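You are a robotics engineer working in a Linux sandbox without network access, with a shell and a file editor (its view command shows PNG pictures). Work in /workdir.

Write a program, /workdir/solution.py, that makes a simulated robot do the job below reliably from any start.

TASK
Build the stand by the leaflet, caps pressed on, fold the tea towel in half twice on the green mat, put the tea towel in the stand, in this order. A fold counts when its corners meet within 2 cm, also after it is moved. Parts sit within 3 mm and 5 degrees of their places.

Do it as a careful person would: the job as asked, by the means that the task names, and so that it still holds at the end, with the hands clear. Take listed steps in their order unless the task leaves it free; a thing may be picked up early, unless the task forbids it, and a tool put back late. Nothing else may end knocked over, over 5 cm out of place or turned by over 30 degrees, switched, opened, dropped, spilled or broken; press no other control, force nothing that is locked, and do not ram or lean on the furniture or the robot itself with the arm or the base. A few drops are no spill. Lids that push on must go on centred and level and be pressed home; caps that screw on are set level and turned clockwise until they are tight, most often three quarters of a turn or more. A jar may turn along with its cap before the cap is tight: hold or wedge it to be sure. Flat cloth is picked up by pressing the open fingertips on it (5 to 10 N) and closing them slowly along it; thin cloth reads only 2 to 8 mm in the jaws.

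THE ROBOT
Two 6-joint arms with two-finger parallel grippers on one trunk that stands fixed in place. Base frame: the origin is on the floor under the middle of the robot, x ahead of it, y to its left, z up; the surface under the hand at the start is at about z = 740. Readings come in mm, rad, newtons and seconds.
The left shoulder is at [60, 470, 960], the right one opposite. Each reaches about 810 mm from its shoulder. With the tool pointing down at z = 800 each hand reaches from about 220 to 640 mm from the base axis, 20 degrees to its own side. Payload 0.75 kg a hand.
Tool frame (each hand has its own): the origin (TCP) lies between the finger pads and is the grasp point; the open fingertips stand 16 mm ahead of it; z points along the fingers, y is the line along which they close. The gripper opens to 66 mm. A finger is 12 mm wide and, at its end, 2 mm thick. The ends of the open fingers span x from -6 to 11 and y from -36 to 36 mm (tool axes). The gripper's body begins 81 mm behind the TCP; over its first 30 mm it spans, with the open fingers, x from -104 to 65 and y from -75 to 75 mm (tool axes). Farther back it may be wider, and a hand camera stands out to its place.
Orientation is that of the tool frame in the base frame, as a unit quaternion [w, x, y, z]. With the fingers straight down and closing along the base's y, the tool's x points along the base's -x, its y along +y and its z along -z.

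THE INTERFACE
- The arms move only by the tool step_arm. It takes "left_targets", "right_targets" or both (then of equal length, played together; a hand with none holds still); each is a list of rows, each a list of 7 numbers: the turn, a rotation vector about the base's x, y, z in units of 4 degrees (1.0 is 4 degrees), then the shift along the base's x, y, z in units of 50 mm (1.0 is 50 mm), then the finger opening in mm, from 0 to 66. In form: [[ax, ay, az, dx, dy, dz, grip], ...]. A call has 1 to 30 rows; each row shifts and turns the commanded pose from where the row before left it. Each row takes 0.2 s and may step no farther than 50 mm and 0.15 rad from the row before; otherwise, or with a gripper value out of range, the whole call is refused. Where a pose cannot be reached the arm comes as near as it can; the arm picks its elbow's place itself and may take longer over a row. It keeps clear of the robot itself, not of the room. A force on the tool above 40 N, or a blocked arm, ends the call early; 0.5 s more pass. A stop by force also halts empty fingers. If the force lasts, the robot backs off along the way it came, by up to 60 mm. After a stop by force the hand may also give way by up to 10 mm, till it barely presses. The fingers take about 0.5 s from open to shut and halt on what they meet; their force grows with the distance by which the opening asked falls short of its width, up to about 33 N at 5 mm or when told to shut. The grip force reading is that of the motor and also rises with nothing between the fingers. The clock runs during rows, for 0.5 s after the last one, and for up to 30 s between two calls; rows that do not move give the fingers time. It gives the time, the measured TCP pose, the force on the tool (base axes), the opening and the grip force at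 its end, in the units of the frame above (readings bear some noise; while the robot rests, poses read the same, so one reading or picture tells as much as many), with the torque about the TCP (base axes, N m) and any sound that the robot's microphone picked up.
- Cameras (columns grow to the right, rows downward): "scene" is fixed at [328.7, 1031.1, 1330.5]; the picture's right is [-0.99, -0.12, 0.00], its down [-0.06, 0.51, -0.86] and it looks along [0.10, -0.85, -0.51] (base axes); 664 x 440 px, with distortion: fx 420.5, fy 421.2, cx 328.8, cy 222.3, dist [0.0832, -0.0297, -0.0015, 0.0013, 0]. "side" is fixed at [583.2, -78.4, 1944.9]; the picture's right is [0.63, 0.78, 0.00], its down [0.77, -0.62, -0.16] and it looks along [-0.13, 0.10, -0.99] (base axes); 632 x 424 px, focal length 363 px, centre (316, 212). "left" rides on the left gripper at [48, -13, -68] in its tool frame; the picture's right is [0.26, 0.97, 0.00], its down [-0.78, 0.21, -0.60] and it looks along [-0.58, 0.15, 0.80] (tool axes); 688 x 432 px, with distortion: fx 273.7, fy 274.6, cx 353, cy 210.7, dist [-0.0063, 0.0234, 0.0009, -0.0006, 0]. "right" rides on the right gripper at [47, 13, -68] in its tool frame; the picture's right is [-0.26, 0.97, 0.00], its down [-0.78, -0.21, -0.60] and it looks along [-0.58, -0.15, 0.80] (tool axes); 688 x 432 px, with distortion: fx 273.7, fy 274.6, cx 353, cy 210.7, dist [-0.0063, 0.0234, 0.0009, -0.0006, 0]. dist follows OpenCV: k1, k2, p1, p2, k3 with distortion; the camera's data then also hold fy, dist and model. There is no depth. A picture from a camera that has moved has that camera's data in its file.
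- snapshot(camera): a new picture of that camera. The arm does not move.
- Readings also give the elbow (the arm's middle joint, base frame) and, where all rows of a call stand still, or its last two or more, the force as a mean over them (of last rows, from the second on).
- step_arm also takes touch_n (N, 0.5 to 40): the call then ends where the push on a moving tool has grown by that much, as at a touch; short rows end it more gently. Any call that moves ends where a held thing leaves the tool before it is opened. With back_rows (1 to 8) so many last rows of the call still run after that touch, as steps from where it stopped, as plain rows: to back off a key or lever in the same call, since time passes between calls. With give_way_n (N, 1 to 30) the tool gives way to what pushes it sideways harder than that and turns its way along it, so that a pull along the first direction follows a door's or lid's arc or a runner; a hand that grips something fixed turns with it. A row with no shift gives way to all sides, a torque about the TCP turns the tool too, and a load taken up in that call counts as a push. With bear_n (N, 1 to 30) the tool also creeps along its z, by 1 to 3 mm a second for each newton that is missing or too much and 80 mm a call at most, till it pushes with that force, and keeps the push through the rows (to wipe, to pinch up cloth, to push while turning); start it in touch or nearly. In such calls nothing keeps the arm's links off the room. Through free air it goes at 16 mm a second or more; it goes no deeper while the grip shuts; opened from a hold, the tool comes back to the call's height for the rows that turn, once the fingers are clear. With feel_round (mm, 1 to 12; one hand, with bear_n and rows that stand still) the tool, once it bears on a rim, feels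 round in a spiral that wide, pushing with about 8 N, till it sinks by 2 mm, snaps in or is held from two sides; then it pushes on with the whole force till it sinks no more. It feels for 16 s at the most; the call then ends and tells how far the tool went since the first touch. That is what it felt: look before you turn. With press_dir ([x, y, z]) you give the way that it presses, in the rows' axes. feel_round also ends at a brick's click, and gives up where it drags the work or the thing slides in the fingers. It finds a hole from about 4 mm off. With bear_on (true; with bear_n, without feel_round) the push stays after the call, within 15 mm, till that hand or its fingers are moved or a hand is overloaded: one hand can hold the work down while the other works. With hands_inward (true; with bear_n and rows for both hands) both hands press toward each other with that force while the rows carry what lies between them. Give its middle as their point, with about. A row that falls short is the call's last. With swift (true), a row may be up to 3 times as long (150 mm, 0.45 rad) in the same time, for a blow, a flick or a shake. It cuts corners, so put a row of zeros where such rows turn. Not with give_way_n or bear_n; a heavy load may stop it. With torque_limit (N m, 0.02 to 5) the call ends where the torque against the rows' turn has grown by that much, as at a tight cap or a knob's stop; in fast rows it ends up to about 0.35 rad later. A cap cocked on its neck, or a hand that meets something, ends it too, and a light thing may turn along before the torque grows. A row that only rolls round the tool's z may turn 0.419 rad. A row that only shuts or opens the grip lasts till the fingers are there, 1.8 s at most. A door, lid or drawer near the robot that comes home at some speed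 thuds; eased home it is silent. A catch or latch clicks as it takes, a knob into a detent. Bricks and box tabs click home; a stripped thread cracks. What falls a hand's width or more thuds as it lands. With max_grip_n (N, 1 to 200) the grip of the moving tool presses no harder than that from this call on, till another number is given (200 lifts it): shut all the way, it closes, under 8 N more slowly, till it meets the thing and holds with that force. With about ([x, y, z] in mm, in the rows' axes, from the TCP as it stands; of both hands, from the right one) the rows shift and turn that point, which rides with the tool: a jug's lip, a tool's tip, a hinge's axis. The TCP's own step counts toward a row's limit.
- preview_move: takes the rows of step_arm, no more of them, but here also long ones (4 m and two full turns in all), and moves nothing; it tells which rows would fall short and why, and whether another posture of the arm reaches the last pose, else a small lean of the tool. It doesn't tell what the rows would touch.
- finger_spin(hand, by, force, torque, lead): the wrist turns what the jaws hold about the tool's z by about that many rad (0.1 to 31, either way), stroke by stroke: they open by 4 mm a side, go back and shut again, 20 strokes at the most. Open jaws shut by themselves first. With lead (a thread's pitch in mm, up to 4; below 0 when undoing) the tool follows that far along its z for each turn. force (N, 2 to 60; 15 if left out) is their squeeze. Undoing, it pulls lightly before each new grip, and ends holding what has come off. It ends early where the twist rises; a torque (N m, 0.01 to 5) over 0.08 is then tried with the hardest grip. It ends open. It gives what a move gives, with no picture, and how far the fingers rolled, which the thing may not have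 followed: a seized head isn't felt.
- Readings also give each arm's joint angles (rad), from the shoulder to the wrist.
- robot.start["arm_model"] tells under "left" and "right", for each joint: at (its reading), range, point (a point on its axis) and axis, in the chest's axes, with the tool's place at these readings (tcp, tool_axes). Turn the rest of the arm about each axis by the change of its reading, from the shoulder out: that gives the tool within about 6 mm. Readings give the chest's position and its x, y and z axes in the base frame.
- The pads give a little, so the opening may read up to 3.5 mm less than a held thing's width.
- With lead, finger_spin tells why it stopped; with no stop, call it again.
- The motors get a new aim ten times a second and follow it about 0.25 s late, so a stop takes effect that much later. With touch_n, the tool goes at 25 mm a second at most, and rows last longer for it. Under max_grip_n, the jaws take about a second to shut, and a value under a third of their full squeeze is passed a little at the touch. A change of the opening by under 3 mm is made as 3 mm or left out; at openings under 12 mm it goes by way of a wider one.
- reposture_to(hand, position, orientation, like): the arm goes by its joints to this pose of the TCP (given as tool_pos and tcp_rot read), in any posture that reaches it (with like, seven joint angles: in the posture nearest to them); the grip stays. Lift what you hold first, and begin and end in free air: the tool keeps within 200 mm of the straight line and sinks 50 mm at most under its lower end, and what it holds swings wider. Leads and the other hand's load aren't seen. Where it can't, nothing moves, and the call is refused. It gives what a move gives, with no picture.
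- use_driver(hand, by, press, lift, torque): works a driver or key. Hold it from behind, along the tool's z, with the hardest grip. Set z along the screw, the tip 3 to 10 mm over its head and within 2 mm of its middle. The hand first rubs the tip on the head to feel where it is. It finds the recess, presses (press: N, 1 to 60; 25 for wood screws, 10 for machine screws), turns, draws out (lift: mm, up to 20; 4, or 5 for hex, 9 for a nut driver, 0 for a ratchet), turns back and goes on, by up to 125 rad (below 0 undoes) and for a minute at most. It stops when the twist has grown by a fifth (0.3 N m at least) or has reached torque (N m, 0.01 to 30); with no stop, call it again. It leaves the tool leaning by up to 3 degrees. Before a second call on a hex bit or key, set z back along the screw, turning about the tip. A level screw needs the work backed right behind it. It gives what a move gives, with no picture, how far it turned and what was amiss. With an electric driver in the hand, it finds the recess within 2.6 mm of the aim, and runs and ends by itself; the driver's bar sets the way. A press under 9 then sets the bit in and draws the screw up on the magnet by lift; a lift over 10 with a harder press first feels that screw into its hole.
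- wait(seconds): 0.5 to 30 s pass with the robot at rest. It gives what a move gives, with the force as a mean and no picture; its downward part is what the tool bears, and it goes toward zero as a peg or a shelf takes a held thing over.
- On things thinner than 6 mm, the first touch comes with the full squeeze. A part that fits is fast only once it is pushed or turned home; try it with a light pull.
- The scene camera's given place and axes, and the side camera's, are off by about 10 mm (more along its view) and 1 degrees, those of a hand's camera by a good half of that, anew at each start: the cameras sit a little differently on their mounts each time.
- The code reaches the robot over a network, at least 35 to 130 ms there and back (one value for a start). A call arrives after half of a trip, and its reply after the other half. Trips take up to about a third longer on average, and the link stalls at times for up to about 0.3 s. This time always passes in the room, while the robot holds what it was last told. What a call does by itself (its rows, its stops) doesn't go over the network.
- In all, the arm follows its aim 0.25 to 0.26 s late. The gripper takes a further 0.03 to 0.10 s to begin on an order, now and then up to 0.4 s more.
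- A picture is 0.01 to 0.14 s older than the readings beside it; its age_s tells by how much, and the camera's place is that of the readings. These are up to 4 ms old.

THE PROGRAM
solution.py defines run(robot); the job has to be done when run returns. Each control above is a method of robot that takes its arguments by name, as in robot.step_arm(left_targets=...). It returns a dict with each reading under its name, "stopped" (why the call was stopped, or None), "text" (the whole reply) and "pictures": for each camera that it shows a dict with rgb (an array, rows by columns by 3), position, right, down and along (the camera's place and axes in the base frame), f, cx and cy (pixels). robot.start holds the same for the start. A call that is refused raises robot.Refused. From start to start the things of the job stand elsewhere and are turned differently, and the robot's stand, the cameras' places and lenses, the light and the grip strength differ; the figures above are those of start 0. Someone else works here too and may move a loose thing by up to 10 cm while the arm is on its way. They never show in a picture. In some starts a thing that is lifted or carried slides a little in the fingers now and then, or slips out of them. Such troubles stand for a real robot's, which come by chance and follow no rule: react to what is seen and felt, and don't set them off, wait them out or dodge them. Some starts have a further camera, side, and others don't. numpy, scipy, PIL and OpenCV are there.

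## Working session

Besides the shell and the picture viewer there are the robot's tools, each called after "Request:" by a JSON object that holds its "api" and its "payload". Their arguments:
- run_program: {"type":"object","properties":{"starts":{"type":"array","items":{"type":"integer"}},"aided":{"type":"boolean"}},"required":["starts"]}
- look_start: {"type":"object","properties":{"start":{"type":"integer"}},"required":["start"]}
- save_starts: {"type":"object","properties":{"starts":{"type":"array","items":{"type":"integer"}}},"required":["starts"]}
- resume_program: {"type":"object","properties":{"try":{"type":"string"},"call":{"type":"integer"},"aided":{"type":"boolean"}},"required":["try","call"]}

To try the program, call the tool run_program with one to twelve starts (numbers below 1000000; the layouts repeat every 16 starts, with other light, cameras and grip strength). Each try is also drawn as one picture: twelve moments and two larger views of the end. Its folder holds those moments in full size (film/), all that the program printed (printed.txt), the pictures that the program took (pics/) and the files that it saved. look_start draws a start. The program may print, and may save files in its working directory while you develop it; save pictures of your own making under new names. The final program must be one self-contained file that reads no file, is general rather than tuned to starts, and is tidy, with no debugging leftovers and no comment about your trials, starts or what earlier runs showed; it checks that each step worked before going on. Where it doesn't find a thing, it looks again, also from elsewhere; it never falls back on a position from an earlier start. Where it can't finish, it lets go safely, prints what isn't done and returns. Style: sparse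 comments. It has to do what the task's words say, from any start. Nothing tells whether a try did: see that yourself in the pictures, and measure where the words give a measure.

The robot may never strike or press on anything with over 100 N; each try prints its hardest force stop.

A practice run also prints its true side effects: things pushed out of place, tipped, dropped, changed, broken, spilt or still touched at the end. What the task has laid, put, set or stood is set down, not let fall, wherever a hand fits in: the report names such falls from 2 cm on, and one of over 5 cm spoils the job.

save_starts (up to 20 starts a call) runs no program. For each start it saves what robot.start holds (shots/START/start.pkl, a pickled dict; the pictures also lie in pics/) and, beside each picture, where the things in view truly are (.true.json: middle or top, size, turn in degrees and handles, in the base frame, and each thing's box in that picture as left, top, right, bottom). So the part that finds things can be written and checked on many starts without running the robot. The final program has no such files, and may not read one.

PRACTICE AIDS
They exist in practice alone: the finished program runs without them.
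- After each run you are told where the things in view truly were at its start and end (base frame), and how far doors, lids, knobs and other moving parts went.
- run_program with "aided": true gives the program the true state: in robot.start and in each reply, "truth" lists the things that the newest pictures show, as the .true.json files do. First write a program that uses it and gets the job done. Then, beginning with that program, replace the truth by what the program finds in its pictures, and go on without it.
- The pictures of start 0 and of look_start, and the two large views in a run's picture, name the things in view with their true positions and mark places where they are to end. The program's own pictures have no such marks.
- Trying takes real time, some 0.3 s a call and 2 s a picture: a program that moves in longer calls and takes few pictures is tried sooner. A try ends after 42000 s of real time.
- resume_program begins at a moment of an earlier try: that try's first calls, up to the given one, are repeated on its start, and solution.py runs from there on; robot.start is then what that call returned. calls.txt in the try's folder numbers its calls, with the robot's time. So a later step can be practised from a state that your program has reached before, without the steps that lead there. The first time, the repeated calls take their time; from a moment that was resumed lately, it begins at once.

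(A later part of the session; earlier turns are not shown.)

```bash
cd /workdir && python3 - <<'E'
exec(open('dev/ed.py').read())
sub('src/b_arm.py',("""                torque = arm.torques(q, np.resize(push[arm], (count - 1, 3))[min(int(np.ceil(place)), count - 1) - 1]) if push else np.zeros(6)
""","""                torque = arm.torques(q, push[arm]) if push else np.zeros(6)
"""),('''        """Moves along {arm: [pose, ...]} together, at no speed a row to each pose.

        push is {arm: the force to exert, one for all poses or one for each}.
        """
''','''        """Moves along {arm: [pose, ...]} together, at no speed a row to each pose. push is {arm: the force to exert}."""
'''))
sub('src/c_shot.py',("""        classes = np.select(
            [(red > 1.7 * green) & (red > 45), (red < 0.68 * green) & (blue > 0.87 * green) & (green > 30),
             (red < 0.72 * green) & (green > 30), (warm > 0.24) & (red > green) & (red > 60), bright & (red > 0.92 * green) | glare],
            [RED, TEAL, GREEN, WOOD, PALE], DARK)
        return classes.astype(np.uint8) * self.clear
""","""        tests = {RED: (red > 1.7 * green) & (red > 45),
                 TEAL: (red < 0.68 * green) & (blue > 0.87 * green) & (green > 30),
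                 GREEN: (red < 0.72 * green) & (green > 30),
                 WOOD: (warm > 0.24) & (red > green) & (red > 60),
                 PALE: bright & (red > 0.92 * green) | glare}
        return np.select(list(tests.values()), list(tests), DARK).astype(np.uint8) * self.clear
"""))
sub('src/e_find.py',('"""Where a tipped slat might be, going by straight lines with a strip of its colour and size beside them: (bar, pose, merit)."""','"""Guesses (bar, pose, merit) at a tipped slat, going by straight lines with a strip of its colour beside them."""'),
("""        edges = (crosswise > 0.035 + 0.7 * cv2.dilate(lengthwise, np.ones((3, 1)))) & (cv2.erode(colours, np.ones((7, 7))) != UNSEEN)
""","""        seen = cv2.erode(colours, np.ones((7, 7))) != UNSEEN
        edges = seen & (crosswise > 0.035 + 0.7 * cv2.dilate(lengthwise, np.ones((3, 1))))
"""))
sub('src/g_build.py',("""            shape = self.stand_shape()
            guesses = [search(form, self.stand, shots, np.array([6, 6, 0, 0, 0, 2])) for form in (shape, stand_shape(self.blocks()))]
""","""            shape, with_parts = self.stand_shape(), stand_shape(self.blocks())
            guesses = [search(form, self.stand, shots, np.array([6, 6, 0, 0, 0, 2])) for form in (shape, with_parts)]
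"""),("""        clear_of_leaflet = shifted(arm.goal, [min(self.mat[0, 3] + 20 - arm.goal[0, 3], 0), 0, CARRY[arm.name] + held[2, 3] - arm.goal[2, 3]])
""","""        x, y, _ = arm.goal[:3, 3]
        clear_of_leaflet = frame([min(x, self.mat[0, 3] + 20), y, CARRY[arm.name] + held[2, 3]], arm.goal[:3, :3])
"""),("""        behind = next((gap for gap in range(29, 16, -1) if arm.margin(rake_pose(arm, centre + gap * ahead, heading)) > -0.035), 16)
""","""        gaps = [gap for gap in range(17, 30) if arm.margin(rake_pose(arm, centre + gap * ahead, heading)) > -0.035]
        behind = max(gaps, default=16)
"""),("""        return self.put_cap(arm, held, tool_pose(self.swap + [0, arm.side * 100 * (way < 0), 0], -arm.side * np.pi / 2, way * rad(35)))
""","""        spot = self.swap + [0, arm.side * 100 * (way < 0), 0]
        return self.put_cap(arm, held, tool_pose(spot, -arm.side * np.pi / 2, way * rad(35)))
"""),("""            spot = self.put_cap(arm, held, tool_pose(self.swap, arm.natural_heading(self.swap), min(np.arccos(-held[2, 2]), rad(22))))
""","""            pitch = min(np.arccos(np.clip(-held[2, 2], -1, 1)), rad(22))
            spot = self.put_cap(arm, held, tool_pose(self.swap, arm.natural_heading(self.swap), pitch))
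"""))
sub('src/h_towel.py',("""                corner, share = self.cloth([self.shoot(arm)]).corner(frame(corners[k], edge[:3, :3]), arm.side, (16, 30), 14 if seen[k] else 45, 6)
""","""                view = self.cloth([self.shoot(arm)])
                corner, share = view.corner(frame(corners[k], edge[:3, :3]), arm.side, (16, 30), 14 if seen[k] else 45, 6)
"""),("""        poses = [frame(pin, spin(np.cross(inward, UP) * rad(3.2 - 2.4 * width / SCOOP))) @ tip_pose(-width / 2 * inward, heading, pitch)
                 for width in widths]
""","""        poses = [frame(pin, spin(np.cross(inward, UP) * rad(3.2 - 2.4 * width / SCOOP)))
                 @ tip_pose(-width / 2 * inward, heading, pitch) for width in widths]
"""),("""            self.move_together({arm: [shifted(arm.goal, step * inward) for step in np.linspace(1.5, 9, 6)]}, speed=0, grips={arm: 0})
""","""            closing = [shifted(arm.goal, step * inward) for step in np.linspace(1.5, 9, 6)]
            self.move_together({arm: closing}, speed=0, grips={arm: 0})
"""),("""        self.steer(arm, [-20, -35, 4], frame(at_height(apply(self.stand, [3, DOWEL_Y, 0]) + 190 * toward(way), CLOTH), rz(way - rad(55))))
""","""        beside = at_height(apply(self.stand, [3, DOWEL_Y, 0]) + 190 * toward(way), CLOTH)
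        self.steer(arm, [-20, -35, 4], frame(beside, rz(way - rad(55))))
"""),("""        corners = apply(inverse(self.stand) @ self.folded, [[*FOLDED * signs, 0] for signs in itertools.product((1, -1), repeat=2)])
""","""        outline = [[*FOLDED * signs, 0] for signs in itertools.product((1, -1), repeat=2)]
        corners = apply(inverse(self.stand) @ self.folded, outline)
"""))
E
grep -n "push" src/*.py | grep -v "push=push" | cut -c1-170; python3 dev/build.py final && python3 dev/unused.py; grep -n "#" solution.py | grep -v -- "-----"
```

```text
src/b_arm.py:189:    def follow(self, paths, speed=180.0, pressing=False, push=None, **options):
src/b_arm.py:190:        """Moves along {arm: [pose, ...]} together, at no speed a row to each pose. push is {arm: the force to exert}."""
src/b_arm.py:204:                torque = arm.torques(q, push[arm]) if push else np.zeros(6)
src/f_hand.py:96:        self.move_together({arm: [pose] * 3}, speed=0, push={arm: -6 * UP})
src/f_hand.py:97:        self.move_together({arm: [shifted(pose, by)]}, speed=40, push={arm: -6 * UP})
src/g_build.py:266:        self.move_together({arm: hook[:1]}, speed=30, push={arm: -2 * UP})
src/g_build.py:268:        self.move_together({arm: hook[1:]}, speed=40, push={arm: -2 * UP})
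src/h_towel.py:72:        self.move_together({arm: [pose] * 3}, speed=0, push={arm: -8 * UP})
src/h_towel.py:116:        apart, push = pose[:3, 1] * np.sign(pose[:3, 1] @ out), {arm: -6 * UP}
src/h_towel.py:216:                           speed=50, push=dict.fromkeys(spots, -force * UP))
src/h_towel.py:241:        One finger pins them while the other pushes them up into a ridge; the jaws shut on that just off the mat.
src/h_towel.py:245:        pitch, push = max(least_pitch(arm, spot, heading) for spot in (pin, edge[:3, 3])), {arm: -10 * UP}
src/h_towel.py:372:        push = {arm: -force * UP}
src/h_towel.py:391:        self.move_together({arm: poses[:1] * 3}, speed=0, push={arm: -8 * UP})
src/h_towel.py:406:        self.move_together({arm: poses[-1:] * 3}, speed=0, push={arm: -5 * UP})
src/h_towel.py:430:        self.move_together({arm: poses[:1] * 2}, speed=0, push={arm: -12 * UP})
src/h_towel.py:445:        pose, push = tip_pose(apply(corner, [-bite, 0, 0]), bearing(corner[:, 0])), {arm: -8 * UP}
attrs never read set()
self attrs never set {'level'}
unknown set()
default never overridden hidden margin
2384 lines; >130: 0 >140: 0
257:                # Cloth that shifts between moving jaws counts as lost.
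756:# Half lengths and half widths.
784:# The cap's frame lies in its middle, with z toward its head; the stub's lies in the top of a red dowel.
971:    # A finger, which has no colour, may hide a part of the hole.
1170:            # Glare has no colour; it goes with what it joins without an edge.
1879:# Stops of the held far edge: x from where it is to end, height, pitch and roll.
1881:# Stops of the held closed corner: its place in the stand's frame and the share of its turn.
2112:            # The ridge's top can wedge at the upper end of the pads.
2203:            # Where much of the lower layers is bare they would buckle against the stop, so it stands on them.
```

```bash
cd /workdir && python3 dev/build.py dev/devtools.py dev/e64.py; df -h /workdir | tail -1; du -sh runs
```

```text
/dev/vda        252G   14G   69G  17% /
12G	runs
```

Request:
{"api": "run_program", "payload": {"starts": [310,311,312,315,316,321,322,325,329,330,333,351], "aided": true}}

```text
start 310: the program ran to its end; ended at 1987 s after 1214 calls; force stops 0; side effects: none; picture: runs/159_start310/film.png
truly, at the start (base frame, mm): stand middle [431.0, -323.0, 779.0], turned -76.0 degrees; long slat middle [296.0, 456.0, 754.0], turned -89.0 degrees; long slat middle [339.0, 457.0, 754.0], turned -89.0 degrees; long slat middle [382.0, 378.0, 754.0], turned 90.0 degrees; long slat middle [424.0, 458.0, 754.0], turned -89.0 degrees; short slat middle [467.0, 499.0, 754.0], turned -89.0 degrees; short slat middle [513.0, 545.0, 754.0], turned 90.0 degrees; short slat middle [552.0, 500.0, 754.0], turned -89.0 degrees; short slat middle [674.0, 524.0, 745.0], turned 80.0 degrees; price board middle [431.0, -323.0, 778.0], turned -76.0 degrees; dowel cap middle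 [503.0, 283.0, 751.0], turned 13.0 degrees; dowel cap middle [606.0, 349.0, 758.0], turned -93.0 degrees; tea towel middle [361.0, 25.0, 740.0], its own corners [[247.0, 251.0, 741.0], [213.0, -147.0, 708.0], [467.0, -194.0, 741.0], [520.0, 204.0, 741.0]], 100% lying open; green mat top [435.0, 30.0, 740.0], turned -90.0 degrees; stand top [431.0, -323.0, 752.0], turned -76.0 degrees; slat board middle [446.0, 459.0, 744.0], turned -89.0 degrees
truly, at the end (base frame, mm): stand middle [417.0, -325.0, 779.0], turned -75.0 degrees; long slat middle [443.0, -421.0, 757.0], turned -165.0 degrees; long slat middle [392.0, -227.0, 757.0], turned -165.0 degrees; long slat middle [443.0, -422.0, 779.0], turned 15.0 degrees; long slat middle [392.0, -227.0, 779.0], turned -165.0 degrees; short slat middle [544.0, -293.0, 768.0], turned -75.0 degrees; short slat middle [292.0, -358.0, 768.0], turned 105.0 degrees; short slat middle [544.0, -292.0, 790.0], turned -75.0 degrees; short slat middle [290.0, -357.0, 790.0], turned -75.0 degrees; price board middle [544.0, -292.0, 822.0], turned -75.0 degrees; dowel cap middle [317.0, -455.0, 806.0], turned 21.0 degrees; dowel cap middle [266.0, -261.0, 806.0], turned -151.0 degrees; tea towel middle [422.0, -329.0, 757.0], its own corners [[308.0, -289.0, 753.0], [320.0, -290.0, 764.0], [316.0, -291.0, 759.0], [317.0, -299.0, 756.0]], 26% lying open; green mat top [435.0, 30.0, 740.0], turned -90.0 degrees; stand top [417.0, -325.0, 752.0], turned -75.0 degrees; slat board middle [446.0, 459.0, 744.0], turned -89.0 degrees

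start 311: the program ran to its end; ended at 1759 s after 1042 calls; force stops 0; side effects: none; picture: runs/159_start311/film.png
truly, at the start (base frame, mm): stand middle [449.0, -460.0, 779.0], turned -70.0 degrees; long slat middle [282.0, 308.0, 754.0], turned -89.0 degrees; long slat middle [325.0, 309.0, 754.0], turned -89.0 degrees; long slat middle [368.0, 309.0, 754.0], turned -89.0 degrees; long slat middle [411.0, 310.0, 754.0], turned -89.0 degrees; short slat middle [453.0, 350.0, 754.0], turned -89.0 degrees; short slat middle [496.0, 351.0, 754.0], turned -89.0 degrees; short slat middle [539.0, 352.0, 754.0], turned -89.0 degrees; short slat middle [745.0, 324.0, 745.0], turned -96.0 degrees; price board middle [449.0, -460.0, 778.0], turned -70.0 degrees; dowel cap middle [508.0, 181.0, 758.0], turned -2.0 degrees; dowel cap middle [688.0, 157.0, 749.0], turned 123.0 degrees; tea towel middle [411.0, -118.0, 741.0], its own corners [[320.0, 118.0, 741.0], [229.0, -273.0, 741.0], [496.0, -346.0, 741.0], [588.0, 44.0, 741.0]], 100% lying open; green mat top [435.0, -120.0, 740.0], turned -90.0 degrees; stand top [449.0, -460.0, 752.0], turned -70.0 degrees; slat board middle [432.0, 310.0, 744.0], turned -89.0 degrees
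truly, at the end (base frame, mm): stand middle [439.0, -461.0, 779.0], turned -64.0 degrees; long slat middle [483.0, -551.0, 757.0], turned -154.0 degrees; long slat middle [396.0, -371.0, 757.0], turned -154.0 degrees; long slat middle [482.0, -550.0, 779.0], turned -154.0 degrees; long slat middle [396.0, -371.0, 779.0], turned -154.0 degrees; short slat middle [556.0, -404.0, 768.0], turned 115.0 degrees; short slat middle [322.0, -516.0, 768.0], turned 116.0 degrees; short slat middle [557.0, -405.0, 790.0], turned 116.0 degrees; short slat middle [321.0, -517.0, 790.0], turned 116.0 degrees; price board middle [556.0, -405.0, 822.0], turned -64.0 degrees; dowel cap middle [365.0, -607.0, 806.0], turned -105.0 degrees; dowel cap middle [278.0, -427.0, 806.0], turned 38.0 degrees; tea towel middle [447.0, -462.0, 758.0], its own corners [[329.0, -443.0, 753.0], [341.0, -444.0, 761.0], [334.0, -442.0, 757.0], [336.0, -441.0, 755.0]], 27% lying open; green mat top [435.0, -120.0, 740.0], turned -90.0 degrees; stand top [439.0, -461.0, 752.0], turned -64.0 degrees; slat board middle [432.0, 310.0, 744.0], turned -89.0 degrees

start 312: the program ran to its end; ended at 2033 s after 1185 calls; force stops 0; side effects: none; picture: runs/159_start312/film.png
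truly, at the start (base frame, mm): stand middle [429.0, -386.0, 779.0], turned -69.0 degrees; long slat middle [285.0, 395.0, 754.0], turned -90.0 degrees; long slat middle [328.0, 395.0, 754.0], turned -90.0 degrees; long slat middle [731.0, 380.0, 745.0], turned 57.0 degrees; long slat middle [413.0, 395.0, 754.0], turned -90.0 degrees; short slat middle [456.0, 435.0, 754.0], turned -90.0 degrees; short slat middle [500.0, 463.0, 754.0], turned -95.0 degrees; short slat middle [542.0, 435.0, 754.0], turned -90.0 degrees; short slat middle [585.0, 435.0, 754.0], turned -90.0 degrees; price board middle [429.0, -386.0, 778.0], turned -69.0 degrees; dowel cap middle [480.0, 270.0, 758.0], turned -90.0 degrees; dowel cap middle [523.0, 274.0, 758.0], turned 10.0 degrees; tea towel middle [408.0, -51.0, 741.0], its own corners [[208.0, 103.0, 737.0], [332.0, -279.0, 741.0], [599.0, -202.0, 741.0], [474.0, 179.0, 741.0]], 100% lying open; green mat top [435.0, -20.0, 740.0], turned -90.0 degrees; stand top [429.0, -386.0, 752.0], turned -69.0 degrees; slat board middle [435.0, 395.0, 744.0], turned -90.0 degrees
truly, at the end (base frame, mm): stand middle [424.0, -387.0, 779.0], turned -69.0 degrees; long slat middle [461.0, -479.0, 757.0], turned -158.0 degrees; long slat middle [388.0, -293.0, 757.0], turned -159.0 degrees; long slat middle [388.0, -293.0, 779.0], turned -158.0 degrees; long slat middle [461.0, -480.0, 779.0], turned -158.0 degrees; short slat middle [545.0, -339.0, 768.0], turned -69.0 degrees; short slat middle [304.0, -434.0, 768.0], turned -69.0 degrees; short slat middle [546.0, -340.0, 790.0], turned -69.0 degrees; short slat middle [303.0, -435.0, 790.0], turned -69.0 degrees; price board middle [545.0, -340.0, 822.0], turned -69.0 degrees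; dowel cap middle [340.0, -527.0, 806.0], turned 173.0 degrees; dowel cap middle [267.0, -341.0, 806.0], turned -51.0 degrees; tea towel middle [429.0, -392.0, 758.0], its own corners [[313.0, -360.0, 753.0], [327.0, -364.0, 761.0], [320.0, -359.0, 758.0], [319.0, -360.0, 755.0]], 26% lying open; green mat top [435.0, -20.0, 740.0], turned -90.0 degrees; stand top [424.0, -387.0, 752.0], turned -69.0 degrees; slat board middle [435.0, 395.0, 744.0], turned -90.0 degrees

start 315: the program ran to its end; ended at 1979 s after 1175 calls; force stops 0; side effects: none; picture: runs/159_start315/film.png
truly, at the start (base frame, mm): stand middle [446.0, -311.0, 779.0], turned -92.0 degrees; long slat middle [307.0, 431.0, 754.0], turned -80.0 degrees; long slat middle [349.0, 439.0, 754.0], turned -80.0 degrees; long slat middle [391.0, 447.0, 754.0], turned -80.0 degrees; long slat middle [433.0, 454.0, 754.0], turned -80.0 degrees; short slat middle [468.0, 502.0, 754.0], turned -80.0 degrees; short slat middle [510.0, 509.0, 754.0], turned -80.0 degrees; short slat middle [552.0, 517.0, 754.0], turned -80.0 degrees; short slat middle [639.0, 469.0, 751.0], turned -72.0 degrees; price board middle [446.0, -311.0, 778.0], turned -92.0 degrees; dowel cap middle [578.0, 361.0, 758.0], turned 63.0 degrees; dowel cap middle [614.0, 301.0, 749.0], turned -111.0 degrees; tea towel middle [456.0, 2.0, 741.0], its own corners [[274.0, 176.0, 741.0], [357.0, -210.0, 762.0], [628.0, -169.0, 741.0], [547.0, 223.0, 741.0]], 100% lying open; green mat top [435.0, 30.0, 740.0], turned -90.0 degrees; stand top [446.0, -311.0, 752.0], turned -92.0 degrees; slat board middle [455.0, 458.0, 744.0], turned -80.0 degrees
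truly, at the end (base frame, mm): stand middle [429.0, -314.0, 779.0], turned -89.0 degrees; long slat middle [433.0, -413.0, 757.0], turned -179.0 degrees; long slat middle [427.0, -213.0, 757.0], turned -179.0 degrees; long slat middle [432.0, -414.0, 779.0], turned -179.0 degrees; long slat middle [427.0, -213.0, 779.0], turned -179.0 degrees; short slat middle [299.0, -316.0, 768.0], turned -89.0 degrees; short slat middle [559.0, -311.0, 790.0], turned -88.0 degrees; short slat middle [298.0, -317.0, 790.0], turned -89.0 degrees; short slat middle [560.0, -310.0, 768.0], turned -89.0 degrees; price board middle [559.0, -310.0, 822.0], turned -88.0 degrees; dowel cap middle [297.0, -217.0, 806.0], turned 5.0 degrees; dowel cap middle [302.0, -417.0, 806.0], turned 160.0 degrees; tea towel middle [436.0, -319.0, 758.0], its own corners [[334.0, -255.0, 753.0], [344.0, -254.0, 762.0], [339.0, -259.0, 758.0], [349.0, -259.0, 755.0]], 26% lying open; green mat top [435.0, 30.0, 740.0], turned -90.0 degrees; stand top [429.0, -314.0, 752.0], turned -89.0 degrees; slat board middle [455.0, 458.0, 744.0], turned -80.0 degrees

start 316: the program ran to its end; ended at 1961 s after 1158 calls; force stops 0; side effects: none; picture: runs/159_start316/film.png
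truly, at the start (base frame, mm): stand middle [481.0, -457.0, 779.0], turned -79.0 degrees; long slat middle [315.0, 302.0, 745.0], turned 96.0 degrees; long slat middle [391.0, 348.0, 754.0], turned -82.0 degrees; long slat middle [434.0, 354.0, 754.0], turned -82.0 degrees; long slat middle [476.0, 360.0, 754.0], turned -82.0 degrees; short slat middle [513.0, 406.0, 754.0], turned -82.0 degrees; short slat middle [555.0, 412.0, 754.0], turned -82.0 degrees; short slat middle [597.0, 418.0, 754.0], turned -82.0 degrees; short slat middle [680.0, 393.0, 751.0], turned -69.0 degrees; price board middle [481.0, -457.0, 778.0], turned -79.0 degrees; dowel cap middle [575.0, 238.0, 758.0], turned -51.0 degrees; dowel cap middle [651.0, 239.0, 758.0], turned 46.0 degrees; tea towel middle [481.0, -37.0, 741.0], its own corners [[408.0, 201.0, 757.0], [288.0, -178.0, 741.0], [550.0, -270.0, 741.0], [668.0, 111.0, 741.0]], 100% lying open; green mat top [485.0, -70.0, 740.0], turned -90.0 degrees; stand top [481.0, -457.0, 752.0], turned -79.0 degrees; slat board middle [497.0, 363.0, 744.0], turned -82.0 degrees
truly, at the end (base frame, mm): stand middle [458.0, -454.0, 779.0], turned -74.0 degrees; long slat middle [485.0, -550.0, 757.0], turned 16.0 degrees; long slat middle [431.0, -357.0, 757.0], turned -164.0 degrees; long slat middle [486.0, -551.0, 779.0], turned -164.0 degrees; long slat middle [431.0, -358.0, 779.0], turned -164.0 degrees; short slat middle [583.0, -419.0, 768.0], turned -74.0 degrees; short slat middle [333.0, -489.0, 768.0], turned 106.0 degrees; short slat middle [584.0, -418.0, 790.0], turned -74.0 degrees; short slat middle [332.0, -490.0, 790.0], turned 106.0 degrees; price board middle [584.0, -419.0, 822.0], turned -74.0 degrees; dowel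 cap middle [360.0, -586.0, 806.0], turned -151.0 degrees; dowel cap middle [305.0, -393.0, 806.0], turned -19.0 degrees; tea towel middle [470.0, -460.0, 758.0], its own corners [[355.0, -420.0, 753.0], [366.0, -428.0, 762.0], [365.0, -421.0, 758.0], [364.0, -423.0, 755.0]], 26% lying open; green mat top [485.0, -70.0, 740.0], turned -90.0 degrees; stand top [458.0, -454.0, 752.0], turned -74.0 degrees; slat board middle [498.0, 363.0, 744.0], turned -82.0 degrees

start 321: the program ran to its end; ended at 1955 s after 1142 calls; force stops 0; side effects: none; picture: runs/159_start321/film.png
truly, at the start (base frame, mm): stand middle [416.0, -447.0, 779.0], turned -88.0 degrees; long slat middle [296.0, 313.0, 755.0], turned -88.0 degrees; long slat middle [339.0, 314.0, 755.0], turned -88.0 degrees; long slat middle [381.0, 316.0, 755.0], turned -88.0 degrees; long slat middle [424.0, 317.0, 755.0], turned -88.0 degrees; short slat middle [466.0, 358.0, 755.0], turned -88.0 degrees; short slat middle [746.0, 321.0, 745.0], turned 77.0 degrees; short slat middle [554.0, 219.0, 755.0], turned -89.0 degrees; short slat middle [638.0, 433.0, 745.0], turned -80.0 degrees; price board middle [416.0, -447.0, 778.0], turned -88.0 degrees; dowel cap middle [470.0, 206.0, 759.0], turned -132.0 degrees; dowel cap middle [596.0, 245.0, 759.0], turned -10.0 degrees; tea towel middle [420.0, -58.0, 741.0], its own corners [[224.0, 101.0, 741.0], [339.0, -283.0, 741.0], [607.0, -213.0, 741.0], [492.0, 171.0, 740.0]], 100% lying open; green mat top [435.0, -70.0, 740.0], turned -90.0 degrees; stand top [416.0, -447.0, 752.0], turned -88.0 degrees; slat board middle [446.0, 317.0, 745.0], turned -88.0 degrees
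truly, at the end (base frame, mm): stand middle [407.0, -446.0, 779.0], turned -88.0 degrees; long slat middle [411.0, -546.0, 757.0], turned -178.0 degrees; long slat middle [404.0, -345.0, 757.0], turned -178.0 degrees; long slat middle [411.0, -546.0, 779.0], turned -178.0 degrees; long slat middle [404.0, -345.0, 779.0], turned -178.0 degrees; short slat middle [536.0, -442.0, 768.0], turned -88.0 degrees; short slat middle [276.0, -450.0, 790.0], turned 92.0 degrees; short slat middle [277.0, -450.0, 768.0], turned -88.0 degrees; short slat middle [537.0, -441.0, 790.0], turned -88.0 degrees; price board middle [537.0, -441.0, 822.0], turned -88.0 degrees; dowel cap middle [281.0, -551.0, 806.0], turned 122.0 degrees; dowel cap middle [273.0, -351.0, 806.0], turned -66.0 degrees; tea towel middle [411.0, -451.0, 758.0], its own corners [[310.0, -387.0, 753.0], [323.0, -387.0, 764.0], [315.0, -387.0, 757.0], [314.0, -391.0, 755.0]], 25% lying open; green mat top [435.0, -70.0, 740.0], turned -90.0 degrees; stand top [407.0, -446.0, 752.0], turned -88.0 degrees; slat board middle [444.0, 316.0, 744.0], turned -89.0 degrees

start 322: the program ran to its end; ended at 1899 s after 1114 calls; force stops 0; side effects: none; picture: runs/159_start322/film.png
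truly, at the start (base frame, mm): stand middle [503.0, -452.0, 779.0], turned -92.0 degrees; long slat middle [317.0, 219.0, 754.0], turned 80.0 degrees; long slat middle [376.0, 346.0, 754.0], turned -91.0 degrees; long slat middle [419.0, 346.0, 754.0], turned -91.0 degrees; long slat middle [462.0, 345.0, 754.0], turned -91.0 degrees; short slat middle [505.0, 384.0, 754.0], turned -91.0 degrees; short slat middle [548.0, 384.0, 754.0], turned -91.0 degrees; short slat middle [628.0, 419.0, 754.0], turned -96.0 degrees; short slat middle [716.0, 313.0, 745.0], turned 92.0 degrees; price board middle [503.0, -452.0, 778.0], turned -92.0 degrees; dowel cap middle [547.0, 194.0, 758.0], turned 164.0 degrees; dowel cap middle [609.0, 207.0, 758.0], turned 115.0 degrees; tea towel middle [490.0, -91.0, 741.0], its own corners [[287.0, 60.0, 741.0], [418.0, -320.0, 741.0], [683.0, -240.0, 745.0], [553.0, 140.0, 741.0]], 100% lying open; green mat top [485.0, -70.0, 740.0], turned -90.0 degrees; stand top [503.0, -452.0, 752.0], turned -92.0 degrees; slat board middle [483.0, 345.0, 744.0], turned -91.0 degrees
truly, at the end (base frame, mm): stand middle [487.0, -449.0, 779.0], turned -90.0 degrees; long slat middle [487.0, -350.0, 757.0], turned 0.0 degrees; long slat middle [488.0, -549.0, 757.0], turned -180.0 degrees; long slat middle [487.0, -550.0, 779.0], turned -180.0 degrees; long slat middle [488.0, -349.0, 779.0], turned -180.0 degrees; short slat middle [617.0, -449.0, 768.0], turned -90.0 degrees; short slat middle [357.0, -449.0, 768.0], turned -90.0 degrees; short slat middle [618.0, -449.0, 790.0], turned -90.0 degrees; short slat middle [356.0, -450.0, 790.0], turned 90.0 degrees; price board middle [618.0, -449.0, 822.0], turned -90.0 degrees; dowel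 cap middle [357.0, -549.0, 806.0], turned 75.0 degrees; dowel cap middle [357.0, -349.0, 806.0], turned 54.0 degrees; tea towel middle [492.0, -455.0, 757.0], its own corners [[391.0, -389.0, 753.0], [402.0, -394.0, 758.0], [396.0, -392.0, 757.0], [399.0, -398.0, 755.0]], 26% lying open; green mat top [485.0, -70.0, 740.0], turned -90.0 degrees; stand top [487.0, -449.0, 752.0], turned -90.0 degrees; slat board middle [483.0, 345.0, 744.0], turned -91.0 degrees

start 325: the program ran to its end; ended at 1840 s after 1052 calls; force stops 0; side effects: none; picture: runs/159_start325/film.png
truly, at the start (base frame, mm): stand middle [500.0, -488.0, 779.0], turned -97.0 degrees; long slat middle [338.0, 315.0, 754.0], turned -89.0 degrees; long slat middle [380.0, 316.0, 754.0], turned -89.0 degrees; long slat middle [423.0, 316.0, 754.0], turned -89.0 degrees; long slat middle [466.0, 317.0, 754.0], turned -89.0 degrees; short slat middle [508.0, 357.0, 754.0], turned -89.0 degrees; short slat middle [551.0, 358.0, 754.0], turned -89.0 degrees; short slat middle [594.0, 358.0, 754.0], turned -89.0 degrees; short slat middle [723.0, 323.0, 751.0], turned 159.0 degrees; price board middle [500.0, -488.0, 778.0], turned -97.0 degrees; dowel cap middle [534.0, 192.0, 758.0], turned -89.0 degrees; dowel cap middle [708.0, 175.0, 749.0], turned 138.0 degrees; tea towel middle [446.0, -78.0, 741.0], its own corners [[371.0, 160.0, 753.0], [257.0, -220.0, 727.0], [515.0, -311.0, 741.0], [633.0, 72.0, 741.0]], 100% lying open; green mat top [485.0, -120.0, 740.0], turned -90.0 degrees; stand top [500.0, -488.0, 752.0], turned -97.0 degrees; slat board middle [488.0, 317.0, 744.0], turned -89.0 degrees
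truly, at the end (base frame, mm): stand middle [490.0, -487.0, 779.0], turned -96.0 degrees; long slat middle [479.0, -586.0, 757.0], turned 174.0 degrees; long slat middle [501.0, -387.0, 757.0], turned 174.0 degrees; long slat middle [480.0, -587.0, 779.0], turned 174.0 degrees; long slat middle [501.0, -387.0, 779.0], turned 174.0 degrees; short slat middle [619.0, -501.0, 768.0], turned -96.0 degrees; short slat middle [360.0, -474.0, 768.0], turned -96.0 degrees; short slat middle [620.0, -500.0, 790.0], turned -96.0 degrees; short slat middle [360.0, -473.0, 790.0], turned 84.0 degrees; price board middle [619.0, -500.0, 822.0], turned -96.0 degrees; dowel cap middle [350.0, -573.0, 806.0], turned 175.0 degrees; dowel cap middle [371.0, -374.0, 806.0], turned 72.0 degrees; tea towel middle [496.0, -495.0, 757.0], its own corners [[405.0, -411.0, 753.0], [415.0, -421.0, 765.0], [412.0, -419.0, 757.0], [413.0, -422.0, 755.0]], 26% lying open; green mat top [485.0, -120.0, 740.0], turned -90.0 degrees; stand top [490.0, -487.0, 752.0], turned -96.0 degrees; slat board middle [488.0, 317.0, 744.0], turned -89.0 degrees

start 329: the program ran to its end; ended at 1950 s after 1196 calls; force stops 0; side effects: none; picture: runs/159_start329/film.png
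truly, at the start (base frame, mm): stand middle [501.0, -383.0, 779.0], turned -77.0 degrees; long slat middle [338.0, 394.0, 754.0], turned -93.0 degrees; long slat middle [381.0, 392.0, 754.0], turned -93.0 degrees; long slat middle [423.0, 390.0, 754.0], turned -93.0 degrees; long slat middle [466.0, 388.0, 754.0], turned -93.0 degrees; short slat middle [511.0, 426.0, 754.0], turned -93.0 degrees; short slat middle [754.0, 363.0, 745.0], turned 103.0 degrees; short slat middle [596.0, 421.0, 754.0], turned -93.0 degrees; short slat middle [639.0, 419.0, 754.0], turned -93.0 degrees; price board middle [501.0, -383.0, 778.0], turned -77.0 degrees; dowel cap middle [548.0, 357.0, 758.0], turned 177.0 degrees; dowel cap middle [642.0, 241.0, 758.0], turned -170.0 degrees; tea towel middle [525.0, -4.0, 741.0], its own corners [[364.0, 190.0, 741.0], [401.0, -208.0, 741.0], [677.0, -194.0, 741.0], [640.0, 206.0, 741.0]], 100% lying open; green mat top [485.0, -20.0, 740.0], turned -90.0 degrees; stand top [501.0, -383.0, 752.0], turned -77.0 degrees; slat board middle [488.0, 387.0, 744.0], turned -93.0 degrees
truly, at the end (base frame, mm): stand middle [483.0, -383.0, 779.0], turned -76.0 degrees; long slat middle [509.0, -479.0, 757.0], turned -165.0 degrees; long slat middle [459.0, -286.0, 757.0], turned -165.0 degrees; long slat middle [507.0, -479.0, 779.0], turned -165.0 degrees; long slat middle [459.0, -285.0, 779.0], turned -166.0 degrees; short slat middle [608.0, -350.0, 768.0], turned -76.0 degrees; short slat middle [356.0, -415.0, 790.0], turned 104.0 degrees; short slat middle [357.0, -415.0, 768.0], turned -76.0 degrees; short slat middle [610.0, -350.0, 790.0], turned -76.0 degrees; price board middle [610.0, -350.0, 822.0], turned -76.0 degrees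; dowel cap middle [332.0, -318.0, 806.0], turned 107.0 degrees; dowel cap middle [382.0, -512.0, 806.0], turned 101.0 degrees; tea towel middle [487.0, -389.0, 757.0], its own corners [[375.0, -346.0, 753.0], [388.0, -348.0, 764.0], [383.0, -351.0, 758.0], [382.0, -347.0, 755.0]], 26% lying open; green mat top [485.0, -20.0, 740.0], turned -90.0 degrees; stand top [483.0, -383.0, 752.0], turned -76.0 degrees; slat board middle [488.0, 387.0, 744.0], turned -93.0 degrees

start 330: the program ran to its end; ended at 2016 s after 1184 calls; force stops 0; side effects: none; picture: runs/159_start330/film.png
truly, at the start (base frame, mm): stand middle [441.0, -409.0, 779.0], turned -89.0 degrees; long slat middle [285.0, 395.0, 754.0], turned -90.0 degrees; long slat middle [328.0, 395.0, 754.0], turned -90.0 degrees; long slat middle [371.0, 395.0, 754.0], turned -90.0 degrees; long slat middle [413.0, 395.0, 754.0], turned -90.0 degrees; short slat middle [456.0, 435.0, 754.0], turned -90.0 degrees; short slat middle [499.0, 435.0, 754.0], turned -90.0 degrees; short slat middle [630.0, 238.0, 753.0], turned -7.0 degrees; short slat middle [728.0, 476.0, 745.0], turned -80.0 degrees; price board middle [441.0, -409.0, 778.0], turned -89.0 degrees; dowel cap middle [480.0, 270.0, 758.0], turned -90.0 degrees; dowel cap middle [655.0, 333.0, 749.0], turned 128.0 degrees; tea towel middle [415.0, -22.0, 741.0], its own corners [[251.0, 170.0, 741.0], [294.0, -228.0, 741.0], [570.0, -210.0, 741.0], [528.0, 189.0, 741.0]], 100% lying open; green mat top [435.0, -20.0, 740.0], turned -90.0 degrees; stand top [441.0, -409.0, 752.0], turned -89.0 degrees; stand leaflet middle [725.0, -42.0, 873.0], turned -87.0 degrees
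truly, at the end (base frame, mm): stand middle [434.0, -409.0, 779.0], turned -88.0 degrees; long slat middle [438.0, -510.0, 757.0], turned -178.0 degrees; long slat middle [430.0, -309.0, 757.0], turned -178.0 degrees; long slat middle [438.0, -509.0, 779.0], turned -178.0 degrees; long slat middle [431.0, -309.0, 779.0], turned -178.0 degrees; short slat middle [563.0, -405.0, 768.0], turned -88.0 degrees; short slat middle [304.0, -413.0, 768.0], turned -88.0 degrees; short slat middle [563.0, -406.0, 790.0], turned -88.0 degrees; short slat middle [303.0, -414.0, 790.0], turned -88.0 degrees; price board middle [563.0, -406.0, 822.0], turned -88.0 degrees; dowel cap middle [307.0, -513.0, 806.0], turned 172.0 degrees; dowel cap middle [300.0, -314.0, 806.0], turned 59.0 degrees; tea towel middle [442.0, -416.0, 759.0], its own corners [[343.0, -360.0, 753.0], [351.0, -350.0, 763.0], [346.0, -348.0, 757.0], [349.0, -361.0, 755.0]], 25% lying open; green mat top [435.0, -20.0, 740.0], turned -90.0 degrees; stand top [434.0, -409.0, 752.0], turned -88.0 degrees; slat board middle [435.0, 395.0, 744.0], turned -90.0 degrees

start 333: the program ran to its end; ended at 1802 s after 1120 calls; force stops 0; side effects: none; picture: runs/159_start333/film.png
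truly, at the start (base frame, mm): stand middle [410.0, -343.0, 779.0], turned -89.0 degrees; long slat middle [281.0, 477.0, 754.0], turned -93.0 degrees; long slat middle [324.0, 475.0, 754.0], turned -93.0 degrees; long slat middle [366.0, 473.0, 754.0], turned -93.0 degrees; long slat middle [409.0, 470.0, 754.0], turned -93.0 degrees; short slat middle [745.0, 437.0, 745.0], turned 68.0 degrees; short slat middle [497.0, 506.0, 754.0], turned -93.0 degrees; short slat middle [539.0, 504.0, 754.0], turned -93.0 degrees; short slat middle [582.0, 502.0, 754.0], turned -93.0 degrees; price board middle [410.0, -343.0, 778.0], turned -89.0 degrees; dowel cap middle [452.0, 323.0, 758.0], turned -36.0 degrees; dowel cap middle [568.0, 325.0, 758.0], turned 119.0 degrees; tea towel middle [412.0, -15.0, 741.0], its own corners [[233.0, 163.0, 741.0], [309.0, -231.0, 742.0], [582.0, -189.0, 741.0], [507.0, 205.0, 741.0]], 100% lying open; green mat top [435.0, 30.0, 740.0], turned -90.0 degrees; stand top [410.0, -343.0, 752.0], turned -89.0 degrees
truly, at the end (base frame, mm): stand middle [397.0, -339.0, 779.0], turned -87.0 degrees; long slat middle [403.0, -439.0, 757.0], turned -177.0 degrees; long slat middle [392.0, -239.0, 757.0], turned -177.0 degrees; long slat middle [404.0, -439.0, 779.0], turned -177.0 degrees; long slat middle [392.0, -239.0, 779.0], turned -177.0 degrees; short slat middle [267.0, -346.0, 790.0], turned -87.0 degrees; short slat middle [527.0, -331.0, 768.0], turned -87.0 degrees; short slat middle [267.0, -347.0, 768.0], turned -87.0 degrees; short slat middle [527.0, -332.0, 790.0], turned -86.0 degrees; price board middle [527.0, -332.0, 822.0], turned -87.0 degrees; dowel cap middle [273.0, -447.0, 806.0], turned -122.0 degrees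; dowel cap middle [261.0, -247.0, 806.0], turned 68.0 degrees; tea towel middle [399.0, -343.0, 758.0], its own corners [[299.0, -280.0, 753.0], [313.0, -282.0, 765.0], [305.0, -283.0, 758.0], [303.0, -283.0, 755.0]], 25% lying open; green mat top [435.0, 30.0, 740.0], turned -90.0 degrees; stand top [397.0, -339.0, 752.0], turned -87.0 degrees; slat board middle [431.0, 469.0, 744.0], turned -93.0 degrees

start 351: the program ran to its end; ended at 1650 s after 987 calls; force stops 0; side effects: none; picture: runs/159_start351/film.png
truly, at the start (base frame, mm): stand middle [499.0, -368.0, 779.0], turned -113.0 degrees; long slat middle [344.0, 441.0, 754.0], turned -88.0 degrees; long slat middle [387.0, 443.0, 754.0], turned -88.0 degrees; long slat middle [429.0, 444.0, 754.0], turned -88.0 degrees; long slat middle [472.0, 445.0, 754.0], turned -88.0 degrees; short slat middle [514.0, 486.0, 754.0], turned -88.0 degrees; short slat middle [557.0, 487.0, 754.0], turned -88.0 degrees; short slat middle [604.0, 345.0, 754.0], turned -86.0 degrees; short slat middle [642.0, 490.0, 754.0], turned -88.0 degrees; price board middle [499.0, -368.0, 778.0], turned -113.0 degrees; dowel cap middle [540.0, 296.0, 758.0], turned -163.0 degrees; dowel cap middle [734.0, 379.0, 749.0], turned -129.0 degrees; tea towel middle [481.0, -11.0, 741.0], its own corners [[366.0, 214.0, 741.0], [316.0, -185.0, 741.0], [590.0, -229.0, 741.0], [640.0, 169.0, 741.0]], 100% lying open; green mat top [485.0, 30.0, 740.0], turned -90.0 degrees; stand top [499.0, -368.0, 752.0], turned -113.0 degrees
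truly, at the end (base frame, mm): stand middle [493.0, -368.0, 779.0], turned -112.0 degrees; long slat middle [456.0, -461.0, 757.0], turned 158.0 degrees; long slat middle [531.0, -277.0, 757.0], turned 158.0 degrees; long slat middle [456.0, -462.0, 779.0], turned 158.0 degrees; long slat middle [531.0, -275.0, 779.0], turned 158.0 degrees; short slat middle [614.0, -416.0, 768.0], turned -112.0 degrees; short slat middle [373.0, -319.0, 768.0], turned -112.0 degrees; short slat middle [614.0, -417.0, 790.0], turned -112.0 degrees; short slat middle [371.0, -320.0, 790.0], turned -112.0 degrees; price board middle [614.0, -416.0, 822.0], turned -112.0 degrees; dowel cap middle [335.0, -412.0, 806.0], turned 123.0 degrees; dowel cap middle [410.0, -227.0, 806.0], turned 167.0 degrees; tea towel middle [494.0, -378.0, 758.0], its own corners [[435.0, -278.0, 753.0], [440.0, -285.0, 764.0], [435.0, -280.0, 758.0], [437.0, -282.0, 755.0]], 26% lying open; green mat top [485.0, 30.0, 740.0], turned -90.0 degrees; stand top [493.0, -368.0, 752.0], turned -112.0 degrees; slat board middle [494.0, 446.0, 744.0], turned -88.0 degrees
```

```bash
cd /workdir/dev; python3 t103.py laid1,jogged,stowed,final 159; grep -a "^TROUBLE" ../runs/159_*/log.txt | cut -c17-170
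```

```text
310 |L   0  -6 R   5  -1 |s  -2   4  -3 e  -3  -5  -8 z10 w13:41 |s -12  -6  -6 e  -8 -12 -24 z12 w27:41 |s -11  -3  -3 e  -7  -8 -12 z11 w16:41
311 |L   3  -5 R  11   4 |s   3   4  -3 e  -2  -2  -8 z 8 w12:41 |s  -1  -1  -5 e  -7  -7 -16 z 0 w16:41 |s  -1  -1  -5 e  -7  -5 -11 z 8 w14:41
312 |L   2  -4 R  10   3 |s   2   6  -4 e  -1  -1  -3 z 8 w11:43 |s  -3  -2 -11 e  -7 -10 -18 z 8 w22:41 |s  -2  -1  -8 e  -6  -7 -12 z 8 w17:41
315 |L   1  -6 R  11   2 |s   2  -1  -5 e  -8   0  -4 z10 w12:41 |s  -6  -4  -1 e -15  -6 -18 z11 w21:41 |s  -3  -4   1 e -15  -5 -10 z 9 w16:21
316 |L   1  -4 R  13   7 |s  -1   4  -3 e  -1  -5  -6 z11 w13:41 |s  -5  -8  -7 e  -7 -15 -34 z12 w37:41 |s  -5  -3 -10 e  -8 -10  -9 z 9 w16:41
321 |L   0  -4 R  10   2 |s  -2   4  -5 e  -1   1  -3 z12 w13:41 |s  -2   0  -4 e  -7  -9 -24 z13 w28:41 |s  -4   0   0 e  -4  -5 -13 z11 w17:41
322 |L   3  -4 R   4   3 |s   3   7   2 e  -2   1  -2 z 5 w 7:31 |s -10  -5  -8 e -11  -9 -20 z 5 w22:41 |s  -8  -3  -4 e  -9  -5 -11 z 5 w13:41
325 |L   3  -4 R  14   5 |s   4   5  -1 e  -3  -5  -8 z11 w14:41 |s -10  -6 -10 e  -9  -9 -16 z13 w23:41 |s -10  -7  -9 e  -9  -8 -11 z12 w19:41
329 |L   1  -5 R  10   0 |s   2   5  -5 e  -4  -1  -7 z12 w15:41 |s  -4 -10 -13 e  -8  -7 -20 z12 w27:41 |s  -2  -6  -4 e  -7  -7 -12 z11 w17:41
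330 |L   6  -8 R   6  -1 |s   5  13   9 e   1  -1  -5 z10 w14:41 |s  -0  12  10 e  -6  -6 -16 z 8 w20:41 |s  -1  12  10 e  -6  -3  -8 z10 w16:41
333 |L   0  -6 R   9   0 |s   2   6   4 e  -2  -0  -9 z11 w15:41 |s  -4  -5  -7 e  -7  -9 -29 z12 w32:41 |s  -3  -3  -2 e  -4  -6 -14 z12 w19:41
351 |L   5  -5 R  15   2 |s   5  14   5 e  -1   2  -4 z12 w14:31 |s  -5  -3 -16 e  -7  -7 -20 z11 w28:41 |s  -3  -2  -4 e  -3  -1  -7 z11 w14:41
t312/log.txt:TROUBLE 173 a move was stopped: stopped in row 6 (left hand): the held thing left the tool; the commanded pose is now the measured one | add 
t312/log.txt:TROUBLE 708 a move was stopped: stopped in row 6 (right hand): the held thing left the tool; the commanded pose is now the measured one | add
t312/log.txt:TROUBLE 733 a move was stopped: stopped in row 5 (right hand): the held thing left the tool; the commanded pose is now the measured one | add
t315/log.txt:TROUBLE 301 a move was stopped: stopped in row 8 (right hand): the held thing left the tool; the commanded pose is now the measured one | add
t315/log.txt:TROUBLE 493 the left hand missed a long slat | add fetch_and_mount pass_slat hand_over take
t316/log.txt:TROUBLE 318 the right hand missed a short slat | add fetch_and_mount take_to_mount take
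t316/log.txt:TROUBLE 1098 the corners of the towel do not meet | match_again even_out
t321/log.txt:TROUBLE 495 the left hand missed a long slat | add fetch_and_mount pass_slat hand_over take
t330/log.txt:TROUBLE 392 the left hand missed a long slat | add fetch_and_mount pass_slat hand_over take
t330/log.txt:TROUBLE 526 a move was stopped: stopped in row 7 (right hand): the held thing left the tool; the commanded pose is now the measured one | add
t333/log.txt:TROUBLE 389 the left hand missed a long slat | add fetch_and_mount pass_slat hand_over take
```

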